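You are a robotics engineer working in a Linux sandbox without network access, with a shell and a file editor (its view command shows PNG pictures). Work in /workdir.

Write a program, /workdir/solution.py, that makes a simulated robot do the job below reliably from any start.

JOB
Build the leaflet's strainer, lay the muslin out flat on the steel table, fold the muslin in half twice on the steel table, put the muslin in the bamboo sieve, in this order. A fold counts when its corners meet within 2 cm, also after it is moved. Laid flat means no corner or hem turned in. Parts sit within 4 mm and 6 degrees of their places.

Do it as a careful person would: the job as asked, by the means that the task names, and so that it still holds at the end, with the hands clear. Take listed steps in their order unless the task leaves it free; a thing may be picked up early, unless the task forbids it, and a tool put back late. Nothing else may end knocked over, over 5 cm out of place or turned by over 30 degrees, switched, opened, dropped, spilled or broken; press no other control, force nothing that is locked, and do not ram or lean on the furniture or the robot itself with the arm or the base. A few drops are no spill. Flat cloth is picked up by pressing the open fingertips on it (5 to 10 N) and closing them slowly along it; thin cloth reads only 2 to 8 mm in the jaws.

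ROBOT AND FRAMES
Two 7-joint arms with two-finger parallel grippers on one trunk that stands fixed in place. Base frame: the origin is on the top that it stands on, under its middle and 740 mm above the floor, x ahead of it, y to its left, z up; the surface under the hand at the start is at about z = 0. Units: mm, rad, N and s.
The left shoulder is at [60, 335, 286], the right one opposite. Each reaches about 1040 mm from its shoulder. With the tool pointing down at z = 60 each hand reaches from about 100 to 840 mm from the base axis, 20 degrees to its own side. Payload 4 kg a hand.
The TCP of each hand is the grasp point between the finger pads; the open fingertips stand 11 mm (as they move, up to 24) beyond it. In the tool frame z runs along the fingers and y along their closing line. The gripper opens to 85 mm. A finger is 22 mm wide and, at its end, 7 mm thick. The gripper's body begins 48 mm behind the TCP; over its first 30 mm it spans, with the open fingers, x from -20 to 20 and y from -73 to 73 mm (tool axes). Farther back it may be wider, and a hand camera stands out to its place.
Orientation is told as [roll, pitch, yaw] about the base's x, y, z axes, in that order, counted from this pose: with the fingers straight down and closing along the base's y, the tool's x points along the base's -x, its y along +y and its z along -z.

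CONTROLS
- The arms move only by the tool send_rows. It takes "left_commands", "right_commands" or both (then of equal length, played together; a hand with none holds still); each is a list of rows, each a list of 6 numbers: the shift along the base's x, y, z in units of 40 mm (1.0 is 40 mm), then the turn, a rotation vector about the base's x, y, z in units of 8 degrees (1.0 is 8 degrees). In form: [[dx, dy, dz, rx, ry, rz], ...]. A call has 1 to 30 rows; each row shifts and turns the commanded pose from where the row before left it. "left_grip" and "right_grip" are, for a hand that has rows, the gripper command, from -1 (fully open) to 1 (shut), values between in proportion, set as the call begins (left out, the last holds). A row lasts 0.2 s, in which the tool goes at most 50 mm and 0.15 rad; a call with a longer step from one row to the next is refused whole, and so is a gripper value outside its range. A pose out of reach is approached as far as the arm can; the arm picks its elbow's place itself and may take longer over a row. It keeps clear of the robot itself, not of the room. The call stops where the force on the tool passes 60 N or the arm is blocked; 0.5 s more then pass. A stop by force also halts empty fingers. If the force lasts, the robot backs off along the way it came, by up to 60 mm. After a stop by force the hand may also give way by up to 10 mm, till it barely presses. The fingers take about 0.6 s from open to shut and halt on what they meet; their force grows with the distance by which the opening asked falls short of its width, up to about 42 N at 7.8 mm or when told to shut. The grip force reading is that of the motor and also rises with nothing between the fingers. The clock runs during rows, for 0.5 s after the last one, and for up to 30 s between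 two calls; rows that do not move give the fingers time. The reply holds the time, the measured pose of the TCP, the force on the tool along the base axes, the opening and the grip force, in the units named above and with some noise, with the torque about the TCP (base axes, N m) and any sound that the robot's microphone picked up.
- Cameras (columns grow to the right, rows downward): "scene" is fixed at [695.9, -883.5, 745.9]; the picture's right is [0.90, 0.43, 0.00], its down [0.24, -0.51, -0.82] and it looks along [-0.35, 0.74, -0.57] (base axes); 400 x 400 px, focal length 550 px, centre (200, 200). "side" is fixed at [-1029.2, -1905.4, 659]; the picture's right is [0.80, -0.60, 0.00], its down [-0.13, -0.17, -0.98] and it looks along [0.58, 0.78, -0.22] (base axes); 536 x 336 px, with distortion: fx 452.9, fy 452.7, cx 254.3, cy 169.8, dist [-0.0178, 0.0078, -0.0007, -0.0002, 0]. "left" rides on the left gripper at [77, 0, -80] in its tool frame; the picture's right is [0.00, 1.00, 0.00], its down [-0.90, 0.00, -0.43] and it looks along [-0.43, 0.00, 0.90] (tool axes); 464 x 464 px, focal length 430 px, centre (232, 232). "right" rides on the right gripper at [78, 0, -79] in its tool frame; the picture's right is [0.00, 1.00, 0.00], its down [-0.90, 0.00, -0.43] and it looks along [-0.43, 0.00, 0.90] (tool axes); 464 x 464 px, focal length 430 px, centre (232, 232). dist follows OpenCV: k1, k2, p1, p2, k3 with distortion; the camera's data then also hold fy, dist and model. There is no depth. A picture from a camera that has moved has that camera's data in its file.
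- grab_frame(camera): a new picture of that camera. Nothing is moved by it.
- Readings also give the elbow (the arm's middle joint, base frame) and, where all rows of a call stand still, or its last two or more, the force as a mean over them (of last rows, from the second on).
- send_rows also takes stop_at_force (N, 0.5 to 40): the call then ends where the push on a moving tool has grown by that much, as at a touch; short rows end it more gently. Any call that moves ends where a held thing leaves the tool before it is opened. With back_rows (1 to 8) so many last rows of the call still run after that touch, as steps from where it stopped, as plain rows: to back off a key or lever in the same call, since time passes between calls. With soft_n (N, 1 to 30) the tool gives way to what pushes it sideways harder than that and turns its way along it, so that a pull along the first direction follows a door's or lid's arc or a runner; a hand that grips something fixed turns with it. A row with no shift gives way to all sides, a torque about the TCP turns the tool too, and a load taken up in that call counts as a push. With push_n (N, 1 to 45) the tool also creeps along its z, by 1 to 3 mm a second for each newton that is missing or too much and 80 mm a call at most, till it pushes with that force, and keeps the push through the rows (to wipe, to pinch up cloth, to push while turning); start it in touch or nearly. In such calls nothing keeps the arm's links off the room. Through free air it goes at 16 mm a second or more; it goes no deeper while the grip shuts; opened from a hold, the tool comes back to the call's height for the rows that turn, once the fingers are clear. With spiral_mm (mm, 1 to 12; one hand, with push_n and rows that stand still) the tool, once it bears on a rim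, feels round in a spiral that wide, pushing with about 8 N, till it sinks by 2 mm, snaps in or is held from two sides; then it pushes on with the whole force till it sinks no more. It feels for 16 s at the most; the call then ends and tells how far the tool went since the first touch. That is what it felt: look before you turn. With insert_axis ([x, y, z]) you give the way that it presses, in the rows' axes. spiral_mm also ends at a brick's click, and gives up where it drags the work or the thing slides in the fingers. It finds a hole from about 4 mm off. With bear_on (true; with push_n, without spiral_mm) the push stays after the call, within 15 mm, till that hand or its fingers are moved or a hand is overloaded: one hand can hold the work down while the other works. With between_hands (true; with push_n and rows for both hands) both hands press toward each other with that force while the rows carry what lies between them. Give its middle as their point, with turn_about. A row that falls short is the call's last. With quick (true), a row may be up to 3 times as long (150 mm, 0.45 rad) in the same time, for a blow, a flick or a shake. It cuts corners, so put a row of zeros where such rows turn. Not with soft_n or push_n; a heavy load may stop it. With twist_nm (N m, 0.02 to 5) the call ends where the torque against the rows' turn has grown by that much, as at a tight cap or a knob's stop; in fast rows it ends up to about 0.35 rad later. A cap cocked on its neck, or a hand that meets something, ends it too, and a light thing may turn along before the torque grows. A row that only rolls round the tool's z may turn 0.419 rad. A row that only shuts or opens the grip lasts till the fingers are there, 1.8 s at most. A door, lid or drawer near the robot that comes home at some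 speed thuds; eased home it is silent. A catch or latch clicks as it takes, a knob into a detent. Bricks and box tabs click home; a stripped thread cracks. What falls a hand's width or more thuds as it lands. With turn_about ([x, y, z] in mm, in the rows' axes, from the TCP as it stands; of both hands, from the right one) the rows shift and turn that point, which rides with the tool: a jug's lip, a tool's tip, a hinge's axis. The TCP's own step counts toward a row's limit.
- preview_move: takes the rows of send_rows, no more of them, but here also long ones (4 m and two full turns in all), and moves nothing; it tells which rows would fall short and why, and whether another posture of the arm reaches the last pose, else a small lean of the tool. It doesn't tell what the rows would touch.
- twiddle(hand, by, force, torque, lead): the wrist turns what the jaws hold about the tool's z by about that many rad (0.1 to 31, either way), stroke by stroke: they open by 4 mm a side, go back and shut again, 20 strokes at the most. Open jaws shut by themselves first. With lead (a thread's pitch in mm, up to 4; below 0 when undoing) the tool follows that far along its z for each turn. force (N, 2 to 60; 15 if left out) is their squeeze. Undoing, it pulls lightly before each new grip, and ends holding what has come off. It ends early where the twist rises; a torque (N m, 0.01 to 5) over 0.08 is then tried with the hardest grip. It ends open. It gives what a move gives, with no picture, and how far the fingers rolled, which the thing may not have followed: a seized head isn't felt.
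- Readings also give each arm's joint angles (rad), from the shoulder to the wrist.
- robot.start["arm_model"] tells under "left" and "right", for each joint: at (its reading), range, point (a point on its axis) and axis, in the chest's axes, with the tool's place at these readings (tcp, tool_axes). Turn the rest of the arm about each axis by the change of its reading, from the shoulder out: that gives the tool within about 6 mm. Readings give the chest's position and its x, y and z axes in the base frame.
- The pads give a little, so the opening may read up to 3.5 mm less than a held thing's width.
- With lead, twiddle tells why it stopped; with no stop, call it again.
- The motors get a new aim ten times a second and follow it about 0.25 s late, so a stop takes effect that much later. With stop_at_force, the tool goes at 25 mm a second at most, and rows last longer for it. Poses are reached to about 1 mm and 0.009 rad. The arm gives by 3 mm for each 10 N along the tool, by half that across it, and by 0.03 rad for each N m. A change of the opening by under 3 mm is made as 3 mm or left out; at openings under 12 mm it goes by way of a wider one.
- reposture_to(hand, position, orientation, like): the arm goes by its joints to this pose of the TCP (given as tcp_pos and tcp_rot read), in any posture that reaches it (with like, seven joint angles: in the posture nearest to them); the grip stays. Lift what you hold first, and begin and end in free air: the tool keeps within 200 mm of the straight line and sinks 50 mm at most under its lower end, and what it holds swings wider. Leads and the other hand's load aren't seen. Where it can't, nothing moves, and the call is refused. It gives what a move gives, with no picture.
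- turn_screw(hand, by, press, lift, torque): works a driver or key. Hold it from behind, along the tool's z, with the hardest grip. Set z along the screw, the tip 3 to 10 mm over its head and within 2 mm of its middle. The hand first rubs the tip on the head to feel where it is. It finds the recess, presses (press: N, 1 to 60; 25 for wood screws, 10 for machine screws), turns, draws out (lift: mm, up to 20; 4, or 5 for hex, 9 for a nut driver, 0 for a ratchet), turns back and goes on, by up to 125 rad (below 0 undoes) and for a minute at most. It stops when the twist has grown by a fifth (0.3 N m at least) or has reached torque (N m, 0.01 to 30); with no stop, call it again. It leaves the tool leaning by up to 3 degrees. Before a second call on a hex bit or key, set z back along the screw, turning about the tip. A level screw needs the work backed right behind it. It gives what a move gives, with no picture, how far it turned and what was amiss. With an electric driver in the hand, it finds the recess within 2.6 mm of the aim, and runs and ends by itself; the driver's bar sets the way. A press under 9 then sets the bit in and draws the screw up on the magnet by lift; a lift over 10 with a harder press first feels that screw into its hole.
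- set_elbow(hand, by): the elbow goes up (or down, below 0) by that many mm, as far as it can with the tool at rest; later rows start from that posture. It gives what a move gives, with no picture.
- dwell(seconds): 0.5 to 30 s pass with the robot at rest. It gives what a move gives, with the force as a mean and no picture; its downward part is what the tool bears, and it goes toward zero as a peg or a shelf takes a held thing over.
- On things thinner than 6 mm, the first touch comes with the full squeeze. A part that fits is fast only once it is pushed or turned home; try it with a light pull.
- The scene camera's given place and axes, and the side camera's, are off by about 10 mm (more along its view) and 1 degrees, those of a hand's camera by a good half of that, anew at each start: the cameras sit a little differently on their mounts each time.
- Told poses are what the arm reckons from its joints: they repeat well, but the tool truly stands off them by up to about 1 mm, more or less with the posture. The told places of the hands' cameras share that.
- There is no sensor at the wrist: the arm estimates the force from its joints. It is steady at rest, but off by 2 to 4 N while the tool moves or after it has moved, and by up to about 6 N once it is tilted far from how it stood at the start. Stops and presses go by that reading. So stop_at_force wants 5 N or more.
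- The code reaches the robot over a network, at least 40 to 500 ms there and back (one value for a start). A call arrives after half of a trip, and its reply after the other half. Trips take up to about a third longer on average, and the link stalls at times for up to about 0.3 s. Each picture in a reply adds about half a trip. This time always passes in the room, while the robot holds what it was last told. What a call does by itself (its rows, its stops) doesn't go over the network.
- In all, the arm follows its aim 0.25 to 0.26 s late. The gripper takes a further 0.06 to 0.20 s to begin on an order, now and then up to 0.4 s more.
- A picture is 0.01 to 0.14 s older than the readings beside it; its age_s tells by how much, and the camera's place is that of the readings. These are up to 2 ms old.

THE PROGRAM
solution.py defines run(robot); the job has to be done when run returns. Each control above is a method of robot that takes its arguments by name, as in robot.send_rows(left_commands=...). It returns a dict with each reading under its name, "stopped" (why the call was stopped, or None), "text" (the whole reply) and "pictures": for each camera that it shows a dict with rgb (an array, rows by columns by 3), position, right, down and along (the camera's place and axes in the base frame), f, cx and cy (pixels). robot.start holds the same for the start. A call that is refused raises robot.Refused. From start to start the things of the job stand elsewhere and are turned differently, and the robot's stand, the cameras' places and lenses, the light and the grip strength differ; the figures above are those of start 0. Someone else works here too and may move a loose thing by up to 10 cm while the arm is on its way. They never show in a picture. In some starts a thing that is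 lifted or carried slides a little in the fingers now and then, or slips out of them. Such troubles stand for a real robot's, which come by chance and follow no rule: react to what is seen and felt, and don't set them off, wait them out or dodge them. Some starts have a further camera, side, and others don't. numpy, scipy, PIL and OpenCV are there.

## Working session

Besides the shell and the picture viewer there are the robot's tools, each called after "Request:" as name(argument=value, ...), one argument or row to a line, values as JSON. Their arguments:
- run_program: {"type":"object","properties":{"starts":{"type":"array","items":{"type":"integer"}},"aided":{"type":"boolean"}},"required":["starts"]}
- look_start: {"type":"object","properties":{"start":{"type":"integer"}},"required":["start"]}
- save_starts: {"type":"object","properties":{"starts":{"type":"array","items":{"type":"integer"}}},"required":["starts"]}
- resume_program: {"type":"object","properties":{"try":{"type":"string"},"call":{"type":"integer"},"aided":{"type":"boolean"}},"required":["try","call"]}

Start 0 reads:
t: 0.0
left_tcp_pos: [437.0, 141.5, 294.9]
left_tcp_rot: [0.0, 0.0, 0.0]
left_contact_force: [0.0, 0.0, 0.0]
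left_torque: [0.0, 0.0, 0.0]
left_gripper_width: 85.2
left_gripper_force: 0.1
left_joint angles: [-0.021, 0.363, -0.682, 1.541, 0.234, 1.321, 2.454]
left_elbow: [204.9, 340.0, 681.0]
right_tcp_pos: [358.6, -112.9, 359.9]
right_tcp_rot: [0.0, 0.0, 0.002]
right_contact_force: [0.0, 0.0, 0.0]
right_torque: [0.0, 0.0, 0.0]
right_gripper_width: 85.2
right_gripper_force: 0.0
right_joint angles: [0.274, 0.157, -0.417, 1.531, 0.063, 1.466, 2.449]
right_elbow: [123.1, -318.0, 702.1]
chest position: [0.0, 0.1, 285.8]
chest axes: [[1.0, 0.0004, 0.0], [-0.0004, 1.0, 0.0], [0.0, 0.0, 1.0]]
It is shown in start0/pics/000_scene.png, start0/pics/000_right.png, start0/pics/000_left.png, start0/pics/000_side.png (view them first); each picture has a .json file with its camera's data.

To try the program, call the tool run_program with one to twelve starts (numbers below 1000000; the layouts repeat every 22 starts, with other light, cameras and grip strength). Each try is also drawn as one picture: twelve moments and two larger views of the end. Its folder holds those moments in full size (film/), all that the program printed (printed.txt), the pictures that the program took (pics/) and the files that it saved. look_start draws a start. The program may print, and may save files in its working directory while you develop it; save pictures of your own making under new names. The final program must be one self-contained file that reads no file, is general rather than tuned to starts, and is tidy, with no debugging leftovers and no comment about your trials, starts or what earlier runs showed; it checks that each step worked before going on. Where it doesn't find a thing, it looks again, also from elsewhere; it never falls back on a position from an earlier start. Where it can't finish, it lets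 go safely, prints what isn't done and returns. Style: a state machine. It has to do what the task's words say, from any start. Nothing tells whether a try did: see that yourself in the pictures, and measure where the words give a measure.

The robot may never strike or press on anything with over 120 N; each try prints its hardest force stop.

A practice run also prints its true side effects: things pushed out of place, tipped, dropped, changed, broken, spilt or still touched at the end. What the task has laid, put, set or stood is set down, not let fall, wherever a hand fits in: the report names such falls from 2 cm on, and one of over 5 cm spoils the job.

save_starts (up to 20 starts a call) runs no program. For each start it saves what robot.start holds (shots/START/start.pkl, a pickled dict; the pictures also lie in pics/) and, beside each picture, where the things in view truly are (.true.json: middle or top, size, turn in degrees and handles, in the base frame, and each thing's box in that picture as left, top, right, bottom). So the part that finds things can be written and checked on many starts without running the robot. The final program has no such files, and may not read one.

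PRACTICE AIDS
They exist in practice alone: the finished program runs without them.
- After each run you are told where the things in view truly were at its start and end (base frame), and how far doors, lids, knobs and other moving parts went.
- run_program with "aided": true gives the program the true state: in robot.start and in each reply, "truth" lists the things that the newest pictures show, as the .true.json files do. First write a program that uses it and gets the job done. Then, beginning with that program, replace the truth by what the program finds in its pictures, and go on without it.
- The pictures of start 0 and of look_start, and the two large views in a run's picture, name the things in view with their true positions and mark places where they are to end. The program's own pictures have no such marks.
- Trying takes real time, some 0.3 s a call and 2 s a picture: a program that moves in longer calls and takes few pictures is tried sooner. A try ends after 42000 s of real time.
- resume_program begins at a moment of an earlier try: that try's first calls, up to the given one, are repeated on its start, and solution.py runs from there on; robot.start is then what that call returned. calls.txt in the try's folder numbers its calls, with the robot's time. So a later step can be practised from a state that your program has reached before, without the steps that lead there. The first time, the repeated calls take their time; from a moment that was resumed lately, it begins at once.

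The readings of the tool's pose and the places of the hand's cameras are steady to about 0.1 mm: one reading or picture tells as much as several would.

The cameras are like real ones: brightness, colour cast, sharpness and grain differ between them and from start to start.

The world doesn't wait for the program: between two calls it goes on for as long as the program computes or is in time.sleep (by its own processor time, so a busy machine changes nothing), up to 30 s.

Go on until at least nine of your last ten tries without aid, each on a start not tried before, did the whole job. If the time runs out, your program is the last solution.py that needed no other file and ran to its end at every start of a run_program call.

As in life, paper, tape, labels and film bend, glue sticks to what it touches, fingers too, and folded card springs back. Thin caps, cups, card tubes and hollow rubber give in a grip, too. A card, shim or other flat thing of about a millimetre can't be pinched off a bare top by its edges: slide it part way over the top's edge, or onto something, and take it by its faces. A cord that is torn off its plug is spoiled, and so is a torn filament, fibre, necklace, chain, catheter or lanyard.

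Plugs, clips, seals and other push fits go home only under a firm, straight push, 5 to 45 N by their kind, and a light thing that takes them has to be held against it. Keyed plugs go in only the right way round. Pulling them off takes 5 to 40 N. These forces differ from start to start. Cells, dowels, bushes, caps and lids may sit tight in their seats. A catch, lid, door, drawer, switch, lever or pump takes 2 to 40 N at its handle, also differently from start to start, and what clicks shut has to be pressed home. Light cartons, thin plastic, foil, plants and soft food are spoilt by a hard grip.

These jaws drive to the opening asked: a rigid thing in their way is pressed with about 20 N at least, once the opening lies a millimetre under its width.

```bash
cd /workdir; ls -laR . | head -50; cat start0/pics/*.json; nproc; free -g; python3 -V
```

```text
.:
total 16
drwxr-xr-x  4 agent agent 4096 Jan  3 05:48 .
drwxr-xr-x 22 root  root  4096 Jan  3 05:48 ..
drwxr-xr-x  2 agent agent 4096 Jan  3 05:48 pics
drwxr-xr-x  3 agent agent 4096 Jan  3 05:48 start0

./pics:
total 8
drwxr-xr-x 2 agent agent 4096 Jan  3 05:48 .
drwxr-xr-x 4 agent agent 4096 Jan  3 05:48 ..

./start0:
total 12
drwxr-xr-x 3 agent agent 4096 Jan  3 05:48 .
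drwxr-xr-x 4 agent agent 4096 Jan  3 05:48 ..
drwxr-xr-x 2 agent agent 4096 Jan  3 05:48 pics

./start0/pics:
total 1100
drwxr-xr-x 2 agent agent   4096 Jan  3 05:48 .
drwxr-xr-x 3 agent agent   4096 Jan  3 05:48 ..
-rw-r--r-- 1 agent agent    191 Jan  1  1970 000_left.json
-rw-r--r-- 1 agent agent 240200 Jan  1  1970 000_left.png
-rw-r--r-- 1 agent agent    193 Jan  1  1970 000_right.json
-rw-r--r-- 1 agent agent 303961 Jan  1  1970 000_right.png
-rw-r--r-- 1 agent agent    193 Jan  1  1970 000_scene.json
-rw-r--r-- 1 agent agent 255725 Jan  1  1970 000_scene.png
-rw-r--r-- 1 agent agent    275 Jan  1  1970 000_side.json
-rw-r--r-- 1 agent agent 293169 Jan  1  1970 000_side.png
{"position": [360.5, 141.2, 374.0], "right": [-0.001, 1.0, 0.0007], "down": [0.9028, 0.0007, 0.4301], "along": [0.4301, 0.0011, -0.9028], "f": 429.6, "cx": 232.0, "cy": 232.0, "age_s": 0.075}{"position": [279.9, -113.5, 439.4], "right": [-0.0008, 1.0, 0.0012], "down": [0.9033, 0.0002, 0.4291], "along": [0.4291, 0.0014, -0.9033], "f": 429.6, "cx": 232.0, "cy": 232.0, "age_s": 0.083}{"position": [695.9, -883.5, 745.9], "right": [0.904, 0.4275, 0.0], "down": [0.2421, -0.5121, -0.8241], "along": [-0.3523, 0.745, -0.5664], "f": 549.5, "cx": 200.0, "cy": 200.0, "age_s": 0.091}{"position": [-1029.2, -1905.4, 659.0], "right": [0.8007, -0.599, 0.0], "down": [-0.13, -0.1737, -0.9762], "along": [0.5847, 0.7817, -0.217], "f": 452.9, "cx": 254.3, "cy": 169.8, "fy": 452.7, "dist": [-0.0178, 0.0078, -0.0007, -0.0002, 0], "model": "radial", "age_s": 0.087}2
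               total        used        free      shared  buff/cache   available
Mem:               3           0           3           0           0           3
Swap:              0           0           0
Python 3.13.15
```

View /workdir/start0/pics/000_scene.png

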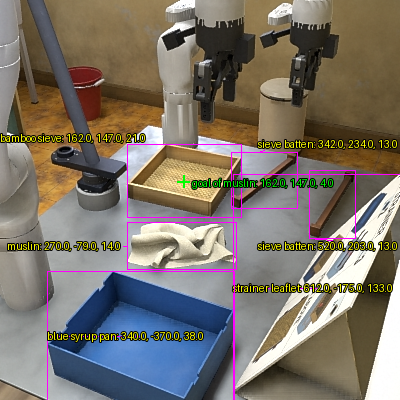

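View /workdir/start0/pics/000_right.png

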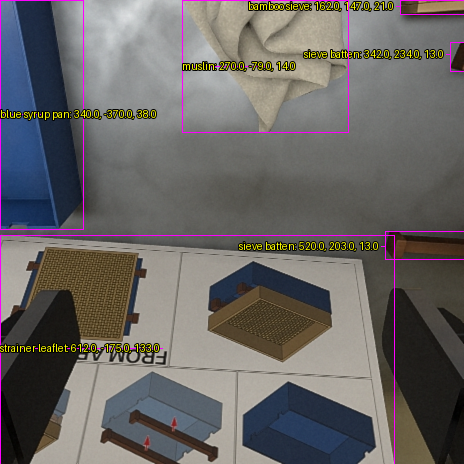

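View /workdir/start0/pics/000_left.png

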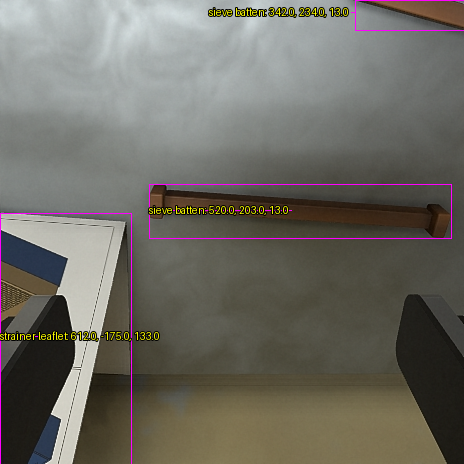

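View /workdir/start0/pics/000_side.png

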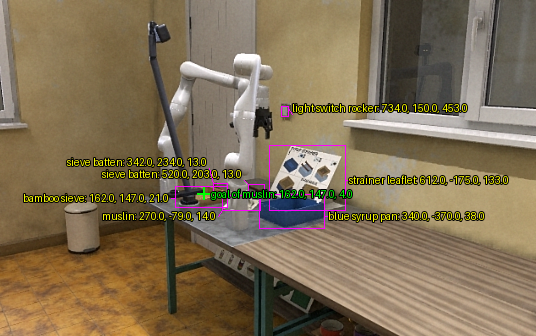

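Request:
save_starts(
  starts=[0,1,2,3,4,5,6,7,8,9,10,11,12,13,14,15,16,17,18,19],
)

```text
shots/0: start.pkl, pics/000_scene.true.json, pics/000_right.true.json, pics/000_left.true.json, pics/000_side.true.json
shots/1: start.pkl, pics/000_scene.true.json, pics/000_right.true.json, pics/000_left.true.json, pics/000_side.true.json
shots/2: start.pkl, pics/000_scene.true.json, pics/000_right.true.json, pics/000_left.true.json, pics/000_side.true.json
shots/3: start.pkl, pics/000_scene.true.json, pics/000_right.true.json, pics/000_left.true.json, pics/000_side.true.json
shots/4: start.pkl, pics/000_scene.true.json, pics/000_right.true.json, pics/000_left.true.json, pics/000_side.true.json
shots/5: start.pkl, pics/000_scene.true.json, pics/000_right.true.json, pics/000_left.true.json, pics/000_side.true.json
shots/6: start.pkl, pics/000_scene.true.json, pics/000_right.true.json, pics/000_left.true.json, pics/000_side.true.json
shots/7: start.pkl, pics/000_scene.true.json, pics/000_right.true.json, pics/000_left.true.json, pics/000_side.true.json
shots/8: start.pkl, pics/000_scene.true.json, pics/000_right.true.json, pics/000_left.true.json, pics/000_side.true.json
shots/9: start.pkl, pics/000_scene.true.json, pics/000_right.true.json, pics/000_left.true.json, pics/000_side.true.json
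shots/10: start.pkl, pics/000_scene.true.json, pics/000_right.true.json, pics/000_left.true.json, pics/000_side.true.json
shots/11: start.pkl, pics/000_scene.true.json, pics/000_right.true.json, pics/000_left.true.json, pics/000_side.true.json
shots/12: start.pkl, pics/000_scene.true.json, pics/000_right.true.json, pics/000_left.true.json, pics/000_side.true.json
shots/13: start.pkl, pics/000_scene.true.json, pics/000_right.true.json, pics/000_left.true.json, pics/000_side.true.json
shots/14: start.pkl, pics/000_scene.true.json, pics/000_right.true.json, pics/000_left.true.json, pics/000_side.true.json
shots/15: start.pkl, pics/000_scene.true.json, pics/000_right.true.json, pics/000_left.true.json, pics/000_side.true.json
shots/16: start.pkl, pics/000_scene.true.json, pics/000_right.true.json, pics/000_left.true.json, pics/000_side.true.json
shots/17: start.pkl, pics/000_scene.true.json, pics/000_right.true.json, pics/000_left.true.json, pics/000_side.true.json
shots/18: start.pkl, pics/000_scene.true.json, pics/000_right.true.json, pics/000_left.true.json, pics/000_side.true.json
shots/19: start.pkl, pics/000_scene.true.json, pics/000_right.true.json, pics/000_left.true.json, pics/000_side.true.json
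```

Request:
save_starts(
  starts=[20,21,22,23,24,25,26,27,28,29,30,31,32,33,34,35,36,37,38,39],
)

```text
shots/20: start.pkl, pics/000_scene.true.json, pics/000_right.true.json, pics/000_left.true.json, pics/000_side.true.json
shots/21: start.pkl, pics/000_scene.true.json, pics/000_right.true.json, pics/000_left.true.json, pics/000_side.true.json
shots/22: start.pkl, pics/000_scene.true.json, pics/000_right.true.json, pics/000_left.true.json, pics/000_side.true.json
shots/23: start.pkl, pics/000_scene.true.json, pics/000_right.true.json, pics/000_left.true.json, pics/000_side.true.json
shots/24: start.pkl, pics/000_scene.true.json, pics/000_right.true.json, pics/000_left.true.json, pics/000_side.true.json
shots/25: start.pkl, pics/000_scene.true.json, pics/000_right.true.json, pics/000_left.true.json, pics/000_side.true.json
shots/26: start.pkl, pics/000_scene.true.json, pics/000_right.true.json, pics/000_left.true.json, pics/000_side.true.json
shots/27: start.pkl, pics/000_scene.true.json, pics/000_right.true.json, pics/000_left.true.json, pics/000_side.true.json
shots/28: start.pkl, pics/000_scene.true.json, pics/000_right.true.json, pics/000_left.true.json, pics/000_side.true.json
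shots/29: start.pkl, pics/000_scene.true.json, pics/000_right.true.json, pics/000_left.true.json, pics/000_side.true.json
shots/30: start.pkl, pics/000_scene.true.json, pics/000_right.true.json, pics/000_left.true.json, pics/000_side.true.json
shots/31: start.pkl, pics/000_scene.true.json, pics/000_right.true.json, pics/000_left.true.json, pics/000_side.true.json
shots/32: start.pkl, pics/000_scene.true.json, pics/000_right.true.json, pics/000_left.true.json, pics/000_side.true.json
shots/33: start.pkl, pics/000_scene.true.json, pics/000_right.true.json, pics/000_left.true.json, pics/000_side.true.json
shots/34: start.pkl, pics/000_scene.true.json, pics/000_right.true.json, pics/000_left.true.json, pics/000_side.true.json
shots/35: start.pkl, pics/000_scene.true.json, pics/000_right.true.json, pics/000_left.true.json, pics/000_side.true.json
shots/36: start.pkl, pics/000_scene.true.json, pics/000_right.true.json, pics/000_left.true.json, pics/000_side.true.json
shots/37: start.pkl, pics/000_scene.true.json, pics/000_right.true.json, pics/000_left.true.json, pics/000_side.true.json
shots/38: start.pkl, pics/000_scene.true.json, pics/000_right.true.json, pics/000_left.true.json, pics/000_side.true.json
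shots/39: start.pkl, pics/000_scene.true.json, pics/000_right.true.json, pics/000_left.true.json, pics/000_side.true.json
```

```bash
cd /workdir; ls shots/0 shots/0/pics; cat shots/0/pics/000_scene.true.json; echo; cat shots/0/pics/000_side.true.json; python3 -c "
import pickle
s=pickle.load(open('shots/0/start.pkl','rb'))
for k,v in s.items():
    if k!='pictures': print(k,v)
print({k:{a:(b if a!='rgb' else b.shape) for a,b in v.items()} for k,v in s['pictures'].items()})
"; pip list 2>/dev/null
```

```text
shots/0:
pics
start.pkl

shots/0/pics:
000_left.json
000_left.png
000_left.true.json
000_right.json
000_right.png
000_right.true.json
000_scene.json
000_scene.png
000_scene.true.json
000_side.json
000_side.png
000_side.true.json
{"time_s": 0.0, "things": [{"name": "sieve batten", "centre": [520.0, 203.0, 13.0], "size": [267.0, 24.0, 26.0], "yaw": -94.0, "tilt": 0, "foot_top_z": [0.0, 26.0], "box": [309, 170, 355, 238]}, {"name": "sieve batten", "centre": [342.0, 234.0, 13.0], "size": [267.0, 24.0, 26.0], "yaw": -103.0, "tilt": 0, "foot_top_z": [0.0, 26.0], "box": [231, 152, 297, 208]}, {"name": "bamboo sieve", "centre": [162.0, 147.0, 21.0], "size": [216.0, 216.0, 42.0], "yaw": 3.0, "tilt": 0, "foot_top_z": [0.0, 42.0], "box": [127, 144, 241, 217]}, {"name": "muslin", "centre": [270.0, -79.0, 14.0], "corners": [[156.0, -57.0, 5.0], [182.0, -171.0, 1.0], [385.0, -82.0, 1.0], [322.0, -3.0, 20.0]], "top_z": 55.0, "own_corners": [[385.0, -82.0, 1.0], [323.0, -18.0, 2.0], [193.0, -106.0, 1.0], [182.0, -171.0, 1.0]], "lies_open": 0.24, "box": [127, 222, 236, 269]}, {"name": "steel table", "top": [320.0, -54.0, 0.0], "size": [899.0, 810.0], "yaw": 90.0}, {"name": "bamboo sieve", "top": [162.0, 147.0, 4.0], "size": [198.0, 198.0], "yaw": -177.0}, {"name": "light switch rocker",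 "centre": [734.0, 150.0, 453.0], "handles": [[735.0, 150.0, 433.0]], "moves": "turns", "axis": [0.0, -1.0, 0.0], "pivot": [736.0, 150.0, 453.0], "now": 7.0, "shut_open": [-7.0, 7.0]}, {"name": "strainer leaflet", "centre": [612.0, -175.0, 133.0], "size": [420.0, 193.0, 265.0], "yaw": -95.0, "tilt": 0, "foot_top_z": [0.0, 265.0], "box": [233, 174, 400, 400]}, {"name": "blue syrup pan", "centre": [340.0, -370.0, 38.0], "size": [240.0, 190.0, 75.0], "yaw": 0.0, "tilt": 0, "foot_top_z": [0.0, 75.0], "box": [47, 271, 234, 400]}]}
{"time_s": 0.0, "things": [{"name": "sieve batten", "centre": [520.0, 203.0, 13.0], "size": [267.0, 24.0, 26.0], "yaw": -94.0, "tilt": 0, "foot_top_z": [0.0, 26.0], "box": [248, 184, 264, 194]}, {"name": "sieve batten", "centre": [342.0, 234.0, 13.0], "size": [267.0, 24.0, 26.0], "yaw": -103.0, "tilt": 0, "foot_top_z": [0.0, 26.0], "box": [213, 183, 227, 192]}, {"name": "bamboo sieve", "centre": [162.0, 147.0, 21.0], "size": [216.0, 216.0, 42.0], "yaw": 3.0, "tilt": 0, "foot_top_z": [0.0, 42.0], "box": [175, 186, 227, 207]}, {"name": "muslin", "centre": [270.0, -79.0, 14.0], "corners": [[156.0, -57.0, 5.0], [182.0, -171.0, 1.0], [385.0, -82.0, 1.0], [322.0, -3.0, 20.0]], "top_z": 55.0, "own_corners": [[385.0, -82.0, 1.0], [323.0, -18.0, 2.0], [193.0, -106.0, 1.0], [182.0, -171.0, 1.0]], "lies_open": 0.24, "box": [222, 195, 260, 210]}, {"name": "steel table", "top": [320.0, -54.0, 0.0], "size": [899.0, 810.0], "yaw": 90.0}, {"name": "bamboo sieve", "top": [162.0, 147.0, 4.0], "size": [198.0, 198.0], "yaw": -177.0}, {"name": "light switch rocker", "centre": [734.0, 150.0, 453.0], "handles": [[735.0, 150.0, 433.0]], "moves": "turns", "axis": [0.0, -1.0, 0.0], "pivot": [736.0, 150.0, 453.0], "now": 7.0, "shut_open": [-7.0, 7.0], "box": [281, 106, 288, 116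]}, {"name": "strainer leaflet", "centre": [612.0, -175.0, 133.0], "size": [420.0, 193.0, 265.0], "yaw": -95.0, "tilt": 0, "foot_top_z": [0.0, 265.0], "box": [269, 145, 345, 210]}, {"name": "blue syrup pan", "centre": [340.0, -370.0, 38.0], "size": [240.0, 190.0, 75.0], "yaw": 0.0, "tilt": 0, "foot_top_z": [0.0, 75.0], "box": [259, 194, 324, 228]}]}stopped None
text t: 0.0
left_tcp_pos: [437.0, 141.5, 294.9]
left_tcp_rot: [0.0, 0.0, 0.0]
left_contact_force: [0.0, 0.0, 0.0]
left_torque: [0.0, 0.0, 0.0]
left_gripper_width: 85.2
left_gripper_force: 0.1
left_joint angles: [-0.021, 0.363, -0.682, 1.541, 0.234, 1.321, 2.454]
left_elbow: [204.9, 340.0, 681.0]
right_tcp_pos: [358.6, -112.9, 359.9]
right_tcp_rot: [0.0, 0.0, 0.002]
right_contact_force: [0.0, 0.0, 0.0]
right_torque: [0.0, 0.0, 0.0]
right_gripper_width: 85.2
right_gripper_force: 0.0
right_joint angles: [0.274, 0.157, -0.417, 1.531, 0.063, 1.466, 2.449]
right_elbow: [123.1, -318.0, 702.1]
chest position: [0.0, 0.1, 285.8]
chest axes: [[1.0, 0.0004, 0.0], [-0.0004, 1.0, 0.0], [0.0, 0.0, 1.0]]
t 0.0
left_tcp_pos [437.0, 141.5, 294.9]
left_tcp_rot [0.0, 0.0, 0.0]
left_contact_force [0.0, 0.0, 0.0]
left_torque [0.0, 0.0, 0.0]
left_gripper_width 85.2
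left_gripper_force 0.1
left_joint angles [-0.021, 0.363, -0.682, 1.541, 0.234, 1.321, 2.454]
left_elbow [204.9, 340.0, 681.0]
right_tcp_pos [358.6, -112.9, 359.9]
right_tcp_rot [0.0, 0.0, 0.002]
right_contact_force [0.0, 0.0, 0.0]
right_torque [0.0, 0.0, 0.0]
right_gripper_width 85.2
right_gripper_force 0.0
right_joint angles [0.274, 0.157, -0.417, 1.531, 0.063, 1.466, 2.449]
right_elbow [123.1, -318.0, 702.1]
chest position [0.0, 0.1, 285.8]
chest axes [[1.0, 0.0004, 0.0], [-0.0004, 1.0, 0.0], [0.0, 0.0, 1.0]]
arm_model {'left': {'at': [-0.02112, 0.36285, -0.68173, 1.54043, 0.23335, 1.32104, 2.45481], 'range': [[-3.05433, 3.05433], [-2.19911, 2.19911], [-3.05433, 3.05433], [0.03491, 2.53073], [-3.05433, 3.05433], [-2.04204, 2.04204], [-3.05433, 3.05433]], 'point': [[60.0, 330.0, -128.3], [59.9, 335.4, 0.0], [134.4, 343.3, 196.7], [205.4, 339.9, 394.8], [358.0, 206.9, 344.8], [437.3, 141.7, 318.6], [437.2, 141.6, 151.2]], 'axis': [[0.0, 0.0, -1.0], [-0.0212, 0.9998, 0.0], [0.3548, 0.0075, 0.9349], [0.5726, 0.7888, -0.2236], [0.7496, -0.6141, -0.247], [0.6338, 0.7735, 0.0004], [0.0004, 0.0002, -1.0]], 'slides': [False, False, False, False, False, False, False], 'tcp': [437.3, 141.6, 9.1], 'tool_axes': [[-1.0, -0.0003, -0.0004], [-0.0003, 1.0, 0.0001], [0.0004, 0.0002, -1.0]]}, 'right': {'at': [0.27437, 0.1576, -0.41766, 1.53118, 0.06318, 1.46643, 2.44817], 'range': [[-3.05433, 3.05433], [-2.19911, 2.19911], [-3.05433, 3.05433], [0.03491, 2.53073], [-3.05433, 3.05433], [-2.04204, 2.04204], [-3.05433, 3.05433]], 'point': [[60.0, -330.0, -128.3], [61.5, -335.2, 0.0], [95.0, -332.4, 207.8], [122.7, -318.5, 416.0], [278.0, -181.0, 394.7], [358.9, -113.5, 383.7], [358.7, -113.2, 216.2]], 'axis': [[0.0, 0.0, 1.0], [-0.2709, 0.9626, 0.0], [-0.151, -0.0425, -0.9876], [-0.6333, 0.7713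, 0.0636], [-0.7645, -0.6362, 0.1041], [-0.6396, 0.7687, 0.0008], [0.0005, -0.0007, 1.0]], 'slides': [False, False, False, False, False, False, False], 'tcp': [358.6, -113.1, 74.2], 'tool_axes': [[-1.0, -0.0005, 0.0005], [-0.0005, 1.0, 0.0007], [-0.0005, 0.0007, -1.0]]}}
{'scene': {'position': array([ 695.9, -883.5,  745.9]), 'right': array([0.904 , 0.4275, 0.    ]), 'down': array([ 0.2421, -0.5121, -0.8241]), 'along': array([-0.3523,  0.745 , -0.5664]), 'f': 549.5, 'cx': 200.0, 'cy': 200.0, 'age_s': 0.091, 'rgb': (400, 400, 3)}, 'right': {'position': array([ 279.9, -113.5,  439.4]), 'right': array([-8.0e-04,  1.0e+00,  1.2e-03]), 'down': array([9.033e-01, 2.000e-04, 4.291e-01]), 'along': array([ 0.4291,  0.0014, -0.9033]), 'f': 429.6, 'cx': 232.0, 'cy': 232.0, 'age_s': 0.083, 'rgb': (464, 464, 3)}, 'left': {'position': array([360.5, 141.2, 374. ]), 'right': array([-1.e-03,  1.e+00,  7.e-04]), 'down': array([9.028e-01, 7.000e-04, 4.301e-01]), 'along': array([ 0.4301,  0.0011, -0.9028]), 'f': 429.6, 'cx': 232.0, 'cy': 232.0, 'age_s': 0.075, 'rgb': (464, 464, 3)}, 'side': {'position': array([-1029.2, -1905.4,   659. ]), 'right': array([ 0.8007, -0.599 ,  0.    ]), 'down': array([-0.13  , -0.1737, -0.9762]), 'along': array([ 0.5847,  0.7817, -0.217 ]), 'f': 452.9, 'cx': 254.3, 'cy': 169.8, 'fy': 452.7, 'dist': array([-0.0178,  0.0078, -0.0007, -0.0002,  0.    ]), 'model': 'radial', 'age_s': 0.087, 'rgb': (336, 536, 3)}}
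```

```bash
cd /workdir; mkdir -p tools tmp; cat > tools/summ.py <<'E'
import json,glob,pickle
for s in range(40):
    T={}
    for f in sorted(glob.glob(f'shots/{s}/pics/*.true.json')):
        for t in json.load(open(f))['things']:
            T[(t['name'],str(t.get('centre',t.get('top'))))]=t
    st=pickle.load(open(f'shots/{s}/start.pkl','rb'))
    print('==',s,list(st['pictures']),st['pictures']['scene']['position'],st['left_tcp_pos'],st['right_tcp_pos'],st['chest position'])
    for k,t in sorted(T.items()):
        if t['name']=='muslin': print('   ',t['name'],t['centre'],t['own_corners'],t['top_z'],t['lies_open'])
        elif 'top' in t and t['name']=='bamboo sieve': pass
        else: print('   ',t['name'],t.get('centre',t.get('top')),t.get('size'),t.get('yaw'))
E
python3 tools/summ.py | head -230; python3 -c "
import numpy,scipy,cv2,PIL;print(numpy.__version__,scipy.__version__,cv2.__version__,PIL.__version__)"; python3 -c "import matplotlib"; which gcc g++
```

```text
== 0 ['scene', 'right', 'left', 'side'] [ 695.9 -883.5  745.9] [437.0, 141.5, 294.9] [358.6, -112.9, 359.9] [0.0, 0.1, 285.8]
    bamboo sieve [162.0, 147.0, 21.0] [216.0, 216.0, 42.0] 3.0
    blue syrup pan [340.0, -370.0, 38.0] [240.0, 190.0, 75.0] 0.0
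    light switch rocker [734.0, 150.0, 453.0] None None
    muslin [270.0, -79.0, 14.0] [[385.0, -82.0, 1.0], [323.0, -18.0, 2.0], [193.0, -106.0, 1.0], [182.0, -171.0, 1.0]] 55.0 0.24
    sieve batten [342.0, 234.0, 13.0] [267.0, 24.0, 26.0] -103.0
    sieve batten [520.0, 203.0, 13.0] [267.0, 24.0, 26.0] -94.0
    steel table [320.0, -54.0, 0.0] [899.0, 810.0] 90.0
    strainer leaflet [612.0, -175.0, 133.0] [420.0, 193.0, 265.0] -95.0
== 1 ['scene', 'right', 'left', 'side'] [-314.4  770.1 1265.4] [439.3, 413.3, 254.4] [374.4, 38.0, 269.4] [-0.1, 0.0, 285.8]
    bamboo sieve [261.0, 332.0, 21.0] [216.0, 216.0, 42.0] 0.0
    blue syrup pan [290.0, -270.0, 38.0] [240.0, 190.0, 75.0] 0.0
    light switch rocker [684.0, 250.0, 453.0] None None
    muslin [304.0, 47.0, 17.0] [[406.0, 7.0, 1.0], [360.0, 85.0, 2.0], [201.0, 85.0, 1.0], [269.0, -52.0, 1.0]] 69.0 0.2
    sieve batten [402.0, 360.0, 13.0] [267.0, 24.0, 26.0] -88.0
    sieve batten [502.0, 361.0, 13.0] [267.0, 24.0, 26.0] -74.0
    steel table [270.0, 46.0, 0.0] [899.0, 810.0] 90.0
    strainer leaflet [545.0, -37.0, 133.0] [420.0, 193.0, 265.0] -93.0
== 2 ['scene', 'right', 'left', 'side'] [  252.2 -1308.5   860.6] [438.0, 139.8, 350.1] [437.7, -140.2, 325.7] [-0.0, -0.0, 285.7]
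    bamboo sieve [206.0, 151.0, 21.0] [216.0, 216.0, 42.0] -90.0
    blue syrup pan [340.0, -370.0, 38.0] [240.0, 190.0, 75.0] 0.0
    light switch rocker [735.0, 150.0, 453.0] None None
    muslin [327.0, -89.0, 14.0] [[438.0, -74.0, 1.0], [353.0, -16.0, 1.0], [257.0, -122.0, 2.0], [345.0, -202.0, 2.0]] 58.0 0.23
    sieve batten [411.0, 173.0, 13.0] [267.0, 24.0, 26.0] -99.0
    sieve batten [571.0, 226.0, 13.0] [267.0, 24.0, 26.0] -63.0
    strainer leaflet [595.0, -178.0, 133.0] [420.0, 193.0, 265.0] -95.0
== 3 ['scene', 'right', 'left', 'side'] [-480.8 -794.4 1137.2] [381.9, 677.9, 251.8] [426.6, -171.6, 306.9] [-0.1, -0.0, 285.9]
    bamboo sieve [253.0, 229.0, 21.0] [216.0, 216.0, 42.0] 81.0
    blue syrup pan [340.0, -370.0, 38.0] [240.0, 190.0, 75.0] 0.0
    door [772.0, 899.0, 259.0] None None
    muslin [241.0, -55.0, 17.0] [[346.0, -100.0, 1.0], [317.0, -2.0, 1.0], [139.0, -34.0, 1.0], [206.0, -158.0, 1.0]] 51.0 0.23
    sieve batten [441.0, 201.0, 13.0] [267.0, 24.0, 26.0] -97.0
    sieve batten [594.0, 263.0, 13.0] [267.0, 24.0, 26.0] -97.0
    steel table [320.0, -55.0, 0.0] [899.0, 810.0] 90.0
    strainer leaflet [590.0, -122.0, 133.0] [420.0, 193.0, 265.0] -89.0
== 4 ['scene', 'right', 'left', 'side'] [-391.5 -821.2 1107.9] [507.2, 410.2, 252.8] [438.3, -138.6, 313.5] [0.0, 0.0, 285.8]
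    bamboo sieve [284.0, 243.0, 21.0] [216.0, 216.0, 42.0] 165.0
    blue syrup pan [340.0, -320.0, 38.0] [240.0, 190.0, 75.0] 0.0
    light switch rocker [734.0, 200.0, 453.0] None None
    muslin [324.0, -47.0, 14.0] [[443.0, -45.0, 1.0], [369.0, 4.0, 1.0], [231.0, -73.0, 1.0], [270.0, -164.0, 1.0]] 53.0 0.26
    sieve batten [460.0, 294.0, 13.0] [267.0, 24.0, 26.0] -87.0
    sieve batten [596.0, 264.0, 13.0] [267.0, 24.0, 26.0] -66.0
    steel table [320.0, -4.0, 0.0] [899.0, 810.0] 90.0
    strainer leaflet [591.0, -132.0, 133.0] [420.0, 193.0, 265.0] -88.0
== 5 ['scene', 'right', 'left', 'side'] [-453.2 -745.6 1115.4] [480.7, 253.7, 297.1] [440.2, -131.9, 346.6] [-0.1, 0.1, 285.7]
    bamboo sieve [277.0, 225.0, 21.0] [216.0, 216.0, 42.0] 8.0
    blue syrup pan [340.0, -320.0, 38.0] [240.0, 190.0, 75.0] 0.0
    light switch rocker [735.0, 200.0, 453.0] None None
    muslin [345.0, -60.0, 15.0] [[461.0, -95.0, 3.0], [402.0, -29.0, 1.0], [254.0, -65.0, 1.0], [276.0, -157.0, 1.0]] 52.0 0.25
    sieve batten [433.0, 271.0, 13.0] [267.0, 24.0, 26.0] -93.0
    sieve batten [573.0, 263.0, 13.0] [267.0, 24.0, 26.0] -107.0
    steel table [320.0, -4.0, 0.0] [899.0, 810.0] 90.0
    strainer leaflet [576.0, -129.0, 133.0] [420.0, 193.0, 265.0] -91.0
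== 6 ['scene', 'right', 'left', 'side'] [  64.3 1220.8  854.7] [476.3, 261.9, 337.6] [435.2, -148.8, 271.0] [0.0, 0.1, 285.8]
    bamboo sieve [248.0, 204.0, 21.0] [216.0, 216.0, 42.0] 9.0
    blue syrup pan [340.0, -320.0, 38.0] [240.0, 190.0, 75.0] 0.0
    light switch rocker [735.0, 200.0, 453.0] None None
    muslin [382.0, -44.0, 13.0] [[496.0, -64.0, 1.0], [445.0, 15.0, 2.0], [317.0, -115.0, 1.0], [361.0, -146.0, 1.0]] 46.0 0.23
    sieve batten [459.0, 272.0, 13.0] [267.0, 24.0, 26.0] -90.0
    sieve batten [621.0, 278.0, 13.0] [267.0, 24.0, 26.0] -93.0
    steel table [320.0, -4.0, 0.0] [899.0, 810.0] 90.0
    strainer leaflet [612.0, -137.0, 133.0] [420.0, 193.0, 265.0] -88.0
== 7 ['scene', 'right', 'left', 'side'] [-401.5  874.2 1033.8] [464.4, 282.4, 318.7] [448.0, -104.1, 286.7] [-0.2, 0.2, 285.8]
    bamboo sieve [295.0, 264.0, 21.0] [216.0, 216.0, 42.0] 170.0
    blue syrup pan [340.0, -320.0, 38.0] [240.0, 190.0, 75.0] 0.0
    light switch rocker [734.0, 200.0, 453.0] None None
    muslin [302.0, -28.0, 11.0] [[416.0, -55.0, 1.0], [366.0, 20.0, 2.0], [212.0, -26.0, 1.0], [192.0, -157.0, 1.0]] 44.0 0.3
    sieve batten [473.0, 302.0, 13.0] [267.0, 24.0, 26.0] -90.0
    sieve batten [592.0, 279.0, 13.0] [267.0, 24.0, 26.0] 89.0
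    steel table [320.0, -4.0, 0.0] [899.0, 810.0] 90.0
    strainer leaflet [593.0, -94.0, 133.0] [420.0, 193.0, 265.0] -91.0
== 8 ['scene', 'right', 'left', 'side'] [ 557.4 -795.1  865.9] [520.7, 404.0, 277.1] [455.0, -69.0, 279.4] [-0.1, 0.0, 285.7]
    bamboo sieve [269.0, 246.0, 21.0] [216.0, 216.0, 42.0] 28.0
    blue syrup pan [340.0, -320.0, 38.0] [240.0, 190.0, 75.0] 0.0
    light switch rocker [734.0, 200.0, 453.0] None None
    muslin [327.0, -68.0, 15.0] [[445.0, -82.0, 1.0], [393.0, -8.0, 1.0], [276.0, -82.0, 4.0], [253.0, -160.0, 1.0]] 66.0 0.24
    sieve batten [455.0, 307.0, 13.0] [267.0, 24.0, 26.0] -90.0
    sieve batten [605.0, 271.0, 13.0] [267.0, 24.0, 26.0] -72.0
    steel table [320.0, -4.0, 0.0] [899.0, 810.0] 90.0
    strainer leaflet [608.0, -121.0, 133.0] [420.0, 193.0, 265.0] -95.0
== 9 ['scene', 'right', 'left', 'side'] [  531.4 -1269.3  1520.3] [429.9, 165.2, 354.1] [444.3, -119.1, 292.9] [0.1, 0.0, 285.7]
    bamboo sieve [284.0, 208.0, 21.0] [216.0, 216.0, 42.0] 72.0
    blue syrup pan [340.0, -370.0, 38.0] [240.0, 190.0, 75.0] 0.0
    light switch rocker [735.0, 150.0, 453.0] None None
    muslin [299.0, -77.0, 16.0] [[401.0, -110.0, 1.0], [358.0, -21.0, 2.0], [204.0, -40.0, 4.0], [217.0, -161.0, 1.0]] 57.0 0.21
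    sieve batten [466.0, 250.0, 13.0] [267.0, 24.0, 26.0] -90.0
    sieve batten [602.0, 236.0, 13.0] [267.0, 24.0, 26.0] 137.0
    steel table [320.0, -55.0, 0.0] [899.0, 810.0] 90.0
    strainer leaflet [620.0, -114.0, 133.0] [420.0, 193.0, 265.0] -93.0
== 10 ['scene', 'right', 'left', 'side'] [  89.8 -848.6  823.4] [471.8, 270.7, 250.9] [373.4, -46.0, 354.7] [-0.2, 0.1, 285.8]
    bamboo sieve [244.0, 220.0, 21.0] [216.0, 216.0, 42.0] 95.0
    blue syrup pan [340.0, -320.0, 38.0] [240.0, 190.0, 75.0] 0.0
    light switch rocker [735.0, 200.0, 453.0] None None
    muslin [380.0, -42.0, 16.0] [[486.0, -92.0, 1.0], [465.0, 6.0, 2.0], [295.0, -72.0, 1.0], [322.0, -144.0, 1.0]] 56.0 0.24
    sieve batten [448.0, 312.0, 13.0] [267.0, 24.0, 26.0] -98.0
    sieve batten [594.0, 312.0, 13.0] [267.0, 24.0, 26.0] -66.0
    steel table [320.0, -4.0, 0.0] [899.0, 810.0] 90.0
    strainer leaflet [600.0, -118.0, 133.0] [420.0, 193.0, 265.0] -83.0
== 11 ['scene', 'right', 'left', 'side'] [ 491.2 -914.2  717.3] [538.2, 413.4, 259.3] [442.7, -125.4, 280.7] [0.1, 0.0, 285.6]
    bamboo sieve [311.0, 260.0, 21.0] [216.0, 216.0, 42.0] 3.0
    blue syrup pan [340.0, -320.0, 38.0] [240.0, 190.0, 75.0] 0.0
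    light switch rocker [735.0, 200.0, 453.0] None None
    muslin [349.0, 15.0, 15.0] [[467.0, -4.0, 4.0], [419.0, 71.0, 1.0], [286.0, -18.0, 1.0], [314.0, -83.0, 3.0]] 62.0 0.24
    sieve batten [460.0, 290.0, 13.0] [267.0, 24.0, 26.0] -88.0
    sieve batten [575.0, 210.0, 13.0] [267.0, 24.0, 26.0] -91.0
    steel table [320.0, -4.0, 0.0] [899.0, 810.0] 90.0
    strainer leaflet [605.0, -160.0, 133.0] [420.0, 193.0, 265.0] -92.0
== 12 ['scene', 'right', 'left', 'side'] [  387.9 -1137.7  1031.5] [436.2, 324.4, 336.8] [437.1, -143.0, 280.4] [0.1, -0.0, 286.0]
    bamboo sieve [269.0, 219.0, 21.0] [216.0, 216.0, 42.0] -100.0
    blue syrup pan [340.0, -320.0, 38.0] [240.0, 190.0, 75.0] 0.0
    light switch rocker [735.0, 200.0, 453.0] None None
    muslin [258.0, -27.0, 16.0] [[380.0, 12.0, 2.0], [315.0, 80.0, 2.0], [193.0, -60.0, 1.0], [263.0, -137.0, 1.0]] 56.0 0.27
    sieve batten [495.0, 222.0, 13.0] [267.0, 24.0, 26.0] -89.0
    sieve batten [629.0, 295.0, 13.0] [267.0, 24.0, 26.0] -80.0
    steel table [320.0, -4.0, 0.0] [899.0, 810.0] 90.0
    strainer leaflet [602.0, -176.0, 133.0] [420.0, 193.0, 265.0] -91.0
== 13 ['scene', 'right', 'left', 'side'] [-191.2 -474.4 1020.4] [406.3, 215.6, 353.9] [437.9, -139.1, 294.8] [0.0, 0.0, 285.9]
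    bamboo sieve [273.0, 264.0, 21.0] [216.0, 216.0, 42.0] 12.0
    blue syrup pan [340.0, -320.0, 38.0] [240.0, 190.0, 75.0] 0.0
    light switch rocker [734.0, 200.0, 453.0] None None
    muslin [288.0, 19.0, 16.0] [[396.0, 32.0, 4.0], [325.0, 86.0, 1.0], [246.0, -22.0, 12.0], [278.0, -93.0, 1.0]] 65.0 0.23
    sieve batten [451.0, 262.0, 13.0] [267.0, 24.0, 26.0] -89.0
    sieve batten [556.0, 225.0, 13.0] [267.0, 24.0, 26.0] -65.0
    steel table [320.0, -4.0, 0.0] [899.0, 810.0] 90.0
    strainer leaflet [607.0, -159.0, 133.0] [420.0, 193.0, 265.0] -96.0
== 14 ['scene', 'right', 'left', 'side'] [-116.5 -479.7 1035.3] [452.8, 300.3, 264.1] [498.6, -335.4, 264.2] [0.1, -0.1, 285.8]
    bamboo sieve [229.0, 214.0, 21.0] [216.0, 216.0, 42.0] -89.0
    blue syrup pan [340.0, -320.0, 38.0] [240.0, 190.0, 75.0] 0.0
    light switch rocker [735.0, 200.0, 453.0] None None
    muslin [296.0, -33.0, 15.0] [[411.0, -34.0, 1.0], [353.0, 38.0, 2.0], [229.0, -60.0, 5.0], [232.0, -128.0, 1.0]] 60.0 0.23
    sieve batten [436.0, 286.0, 13.0] [267.0, 24.0, 26.0] -112.0
    sieve batten [594.0, 298.0, 13.0] [267.0, 24.0, 26.0] 58.0
    steel table [320.0, -4.0, 0.0] [899.0, 810.0] 90.0
    strainer leaflet [590.0, -178.0, 133.0] [420.0, 193.0, 265.0] -91.0
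== 15 ['scene', 'right', 'left', 'side'] [ -812.1 -1756.3  1275.2] [419.0, 189.5, 327.3] [441.1, -129.9, 298.6] [0.1, 0.2, 285.9]
    bamboo sieve [269.0, 189.0, 21.0] [216.0, 216.0, 42.0] 75.0
    blue syrup pan [340.0, -370.0, 38.0] [240.0, 190.0, 75.0] 0.0
    light switch rocker [735.0, 150.0, 453.0] None None
    muslin [382.0, -80.0, 14.0] [[494.0, -104.0, 1.0], [461.0, -7.0, 1.0], [313.0, -92.0, 1.0], [300.0, -175.0, 1.0]] 59.0 0.26
    sieve batten [442.0, 260.0, 13.0] [267.0, 24.0, 26.0] -86.0
    sieve batten [590.0, 158.0, 13.0] [267.0, 24.0, 26.0] -50.0
    steel table [320.0, -55.0, 0.0] [899.0, 810.0] 90.0
    strainer leaflet [609.0, -188.0, 133.0] [420.0, 193.0, 265.0] -90.0
== 16 ['scene', 'right', 'left', 'side'] [ 467.9 -818.   860.1] [372.5, 270.2, 332.3] [373.0, -45.3, 305.1] [-0.1, -0.0, 285.8]
    bamboo sieve [245.0, 278.0, 21.0] [216.0, 216.0, 42.0] 6.0
    blue syrup pan [340.0, -320.0, 38.0] [240.0, 190.0, 75.0] 0.0
    light switch rocker [734.0, 200.0, 453.0] None None
    muslin [298.0, -41.0, 14.0] [[413.0, -60.0, 3.0], [362.0, 12.0, 2.0], [226.0, -43.0, 1.0], [212.0, -122.0, 1.0]] 65.0 0.23
    sieve batten [442.0, 219.0, 13.0] [267.0, 24.0, 26.0] -84.0
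    sieve batten [590.0, 238.0, 13.0] [267.0, 24.0, 26.0] -44.0
    steel table [320.0, -4.0, 0.0] [899.0, 810.0] 90.0
    strainer leaflet [613.0, -194.0, 133.0] [420.0, 193.0, 265.0] -93.0
== 17 ['scene', 'right', 'left', 'side'] [-136.8  529.5 1004.7] [482.7, 250.8, 331.4] [448.8, -101.9, 275.7] [-0.1, -0.0, 285.8]
    bamboo sieve [251.0, 209.0, 21.0] [216.0, 216.0, 42.0] -94.0
    blue syrup pan [340.0, -320.0, 38.0] [240.0, 190.0, 75.0] 0.0
    light switch rocker [734.0, 200.0, 453.0] None None
    muslin [312.0, -73.0, 16.0] [[433.0, -80.0, 6.0], [370.0, -15.0, 1.0], [218.0, -80.0, 1.0], [323.0, -198.0, 1.0]] 51.0 0.25
    sieve batten [459.0, 315.0, 13.0] [267.0, 24.0, 26.0] -89.0
    sieve batten [530.0, 196.0, 13.0] [267.0, 24.0, 26.0] 91.0
    steel table [320.0, -4.0, 0.0] [899.0, 810.0] 90.0
    strainer leaflet [594.0, -169.0, 133.0] [420.0, 193.0, 265.0] -86.0
== 18 ['scene', 'right', 'left', 'side'] [183.7 778.3 852.5] [433.7, 153.8, 341.5] [503.7, -203.2, 287.4] [-0.1, 0.0, 285.7]
    bamboo sieve [209.0, 152.0, 21.0] [216.0, 216.0, 42.0] 5.0
    blue syrup pan [340.0, -370.0, 38.0] [240.0, 190.0, 75.0] 0.0
    muslin [268.0, -90.0, 17.0] [[367.0, -131.0, 3.0], [345.0, -59.0, 1.0], [178.0, -75.0, 1.0], [214.0, -183.0, 1.0]] 59.0 0.23
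    sieve batten [399.0, 202.0, 13.0] [267.0, 24.0, 26.0] -76.0
    sieve batten [537.0, 227.0, 13.0] [267.0, 24.0, 26.0] -94.0
    steel table [320.0, -54.0, 0.0] [899.0, 810.0] 90.0
    strainer leaflet [599.0, -168.0, 133.0] [420.0, 193.0, 265.0] -94.0
== 19 ['scene', 'right', 'left', 'side'] [ 351.8  909.4 1269.4] [509.4, 355.5, 296.9] [452.6, -80.0, 289.0] [0.0, -0.1, 285.8]
    bamboo sieve [257.0, 243.0, 21.0] [216.0, 216.0, 42.0] -105.0
    blue syrup pan [340.0, -320.0, 38.0] [240.0, 190.0, 75.0] 0.0
    light switch rocker [735.0, 200.0, 453.0] None None
    muslin [359.0, 0.0, 13.0] [[474.0, -48.0, 1.0], [431.0, 47.0, 1.0], [294.0, 5.0, 7.0], [302.0, -107.0, 1.0]] 47.0 0.28
    sieve batten [437.0, 232.0, 13.0] [267.0, 24.0, 26.0] -98.0
    sieve batten [608.0, 234.0, 13.0] [267.0, 24.0, 26.0] -107.0
    steel table [320.0, -4.0, 0.0] [899.0, 810.0] 90.0
    strainer leaflet [587.0, -141.0, 133.0] [420.0, 193.0, 265.0] -87.0
== 20 ['scene', 'right', 'left', 'side'] [ 407.1 -889.3  837.3] [429.7, 163.5, 354.5] [409.6, -208.8, 336.4] [-0.1, 0.1, 285.8]
    bamboo sieve [156.0, 148.0, 21.0] [216.0, 216.0, 42.0] 91.0
    blue syrup pan [290.0, -370.0, 38.0] [240.0, 190.0, 75.0] 0.0
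    light switch rocker [684.0, 150.0, 453.0] None None
    muslin [295.0, -52.0, 15.0] [[404.0, -29.0, 12.0], [305.0, 64.0, 10.0], [294.0, -114.0, 29.0], [330.0, -192.0, 1.0]] 52.0 0.24
    sieve batten [379.0, 173.0, 13.0] [267.0, 24.0, 26.0] -89.0
    sieve batten [500.0, 260.0, 13.0] [267.0, 24.0, 26.0] -119.0
    steel table [270.0, -54.0, 0.0] [899.0, 810.0] 90.0
    strainer leaflet [538.0, -112.0, 133.0] [420.0, 193.0, 265.0] -87.0
== 21 ['scene', 'right', 'left', 'side'] [ 477.3 -837.4  831.8] [468.6, 275.2, 282.7] [372.3, -54.3, 326.2] [0.0, 0.1, 285.8]
    bamboo sieve [263.0, 221.0, 21.0] [216.0, 216.0, 42.0] 10.0
    blue syrup pan [340.0, -320.0, 38.0] [240.0, 190.0, 75.0] 0.0
    light switch rocker [735.0, 200.0, 453.0] None None
    muslin [279.0, -47.0, 15.0] [[398.0, -53.0, 1.0], [326.0, 3.0, 2.0], [189.0, -74.0, 1.0], [226.0, -156.0, 1.0]] 53.0 0.25
    sieve batten [465.0, 232.0, 13.0] [267.0, 24.0, 26.0] -97.0
    sieve batten [617.0, 275.0, 13.0] [267.0, 24.0, 26.0] -107.0
    steel table [320.0, -4.0, 0.0] [899.0, 810.0] 90.0
    strainer leaflet [619.0, -98.0, 133.0] [420.0, 193.0, 265.0] -88.0
== 22 ['scene', 'right', 'left', 'side'] [-301.3 -787.6 1246. ] [426.7, 172.6, 317.9] [429.8, -162.5, 332.3] [0.2, -0.1, 285.6]
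    bamboo sieve [162.0, 147.0, 21.0] [216.0, 216.0, 42.0] 3.0
    blue syrup pan [340.0, -370.0, 38.0] [240.0, 190.0, 75.0] 0.0
    light switch rocker [735.0, 150.0, 453.0] None None
    muslin [270.0, -79.0, 14.0] [[385.0, -83.0, 1.0], [323.0, -18.0, 2.0], [193.0, -106.0, 1.0], [182.0, -171.0, 1.0]] 55.0 0.24
    sieve batten [342.0, 234.0, 13.0] [267.0, 24.0, 26.0] -103.0
    sieve batten [520.0, 203.0, 13.0] [267.0, 24.0, 26.0] -94.0
    strainer leaflet [612.0, -175.0, 133.0] [420.0, 193.0, 265.0] -95.0
== 23 ['scene', 'right', 'left', 'side'] [ 377.2 -580.5 1044.3] [409.4, 488.2, 353.6] [375.0, 28.3, 356.8] [-0.2, 0.0, 285.8]
    bamboo sieve [261.0, 332.0, 21.0] [216.0, 216.0, 42.0] 0.0
    light switch rocker [685.0, 250.0, 453.0] None None
    muslin [304.0, 47.0, 17.0] [[406.0, 7.0, 1.0], [360.0, 85.0, 2.0], [201.0, 85.0, 1.0], [269.0, -52.0, 1.0]] 69.0 0.2
    sieve batten [402.0, 360.0, 13.0] [267.0, 24.0, 26.0] -88.0
    sieve batten [502.0, 361.0, 13.0] [267.0, 24.0, 26.0] -74.0
    steel table [270.0, 45.0, 0.0] [899.0, 810.0] 90.0
    strainer leaflet [545.0, -37.0, 133.0] [420.0, 193.0, 265.0] -93.0
== 24 ['scene', 'right', 'left', 'side'] [ 527.7 -925.2  772.9] [435.3, 146.9, 285.3] [421.0, -184.8, 331.4] [-0.1, -0.1, 285.6]
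    bamboo sieve [206.0, 151.0, 21.0] [216.0, 216.0, 42.0] -90.0
    blue syrup pan [340.0, -370.0, 38.0] [240.0, 190.0, 75.0] 0.0
    light switch rocker [735.0, 150.0, 453.0] None None
    muslin [327.0, -89.0, 14.0] [[438.0, -74.0, 1.0], [353.0, -16.0, 1.0], [257.0, -122.0, 2.0], [345.0, -202.0, 2.0]] 58.0 0.23
    sieve batten [411.0, 173.0, 13.0] [267.0, 24.0, 26.0] -99.0
    sieve batten [571.0, 226.0, 13.0] [267.0, 24.0, 26.0] -63.0
    steel table [320.0, -55.0, 0.0] [899.0, 810.0] 90.0
    strainer leaflet [595.0, -178.0, 133.0] [420.0, 193.0, 265.0] -95.0
== 25 ['scene', 'right', 'left', 'side'] [-342.4 -809.9 1184.3] [428.0, 168.3, 303.0] [428.3, -169.5, 299.4] [-0.0, -0.1, 285.9]
    bamboo sieve [253.0, 229.0, 21.0] [216.0, 216.0, 42.0] 81.0
    blue syrup pan [340.0, -370.0, 38.0] [240.0, 190.0, 75.0] 0.0
    light switch rocker [735.0, 150.0, 453.0] None None
    muslin [241.0, -55.0, 17.0] [[346.0, -100.0, 1.0], [317.0, -2.0, 1.0], [139.0, -34.0, 1.0], [206.0, -158.0, 1.0]] 51.0 0.23
    sieve batten [441.0, 201.0, 13.0] [267.0, 24.0, 26.0] -97.0
    sieve batten [594.0, 263.0, 13.0] [267.0, 24.0, 26.0] -97.0
    steel table [320.0, -55.0, 0.0] [899.0, 810.0] 90.0
    strainer leaflet [590.0, -122.0, 133.0] [420.0, 193.0, 265.0] -89.0
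2.3.5 1.16.1 4.12.0 12.3.0Exception ignored on flushing sys.stdout:
BrokenPipeError: [Errno 32] Broken pipe
Traceback (most recent call last):
  File "<string>", line 1, in <module>
    import matplotlib
ModuleNotFoundError: No module named 'matplotlib'
which: no gcc in (/usr/local/sbin:/usr/local/bin:/usr/sbin:/usr/bin:/sbin:/bin)
which: no g++ in (/usr/local/sbin:/usr/local/bin:/usr/sbin:/usr/bin:/sbin:/bin)
```

```bash
cd /workdir; cat > tools/mont.py <<'E'
import pickle,numpy as np,cv2,sys
def mont(ims,cols,name,labels=None):
    h=max(i.shape[0] for i in ims);w=max(i.shape[1] for i in ims)
    rows=(len(ims)+cols-1)//cols
    M=np.zeros((rows*h,cols*w,3),np.uint8)
    for k,i in enumerate(ims):
        if i.ndim==2: i=np.dstack([i]*3)
        i=np.ascontiguousarray(i).copy()
        if labels: cv2.putText(i,str(labels[k]),(3,16),0,0.55,(255,0,0),2)
        M[k//cols*h:k//cols*h+i.shape[0],k%cols*w:k%cols*w+i.shape[1]]=i
    cv2.imwrite(name,M[...,::-1])
if __name__=='__main__':
    for a,b in((0,12),(12,24)):
        mont([pickle.load(open(f'shots/{s}/start.pkl','rb'))['pictures']['scene']['rgb'] for s in range(a,b)],4,f'tmp/sc{a}.png',list(range(a,b)))
E
python3 tools/mont.py
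```

```text
(no output)
```

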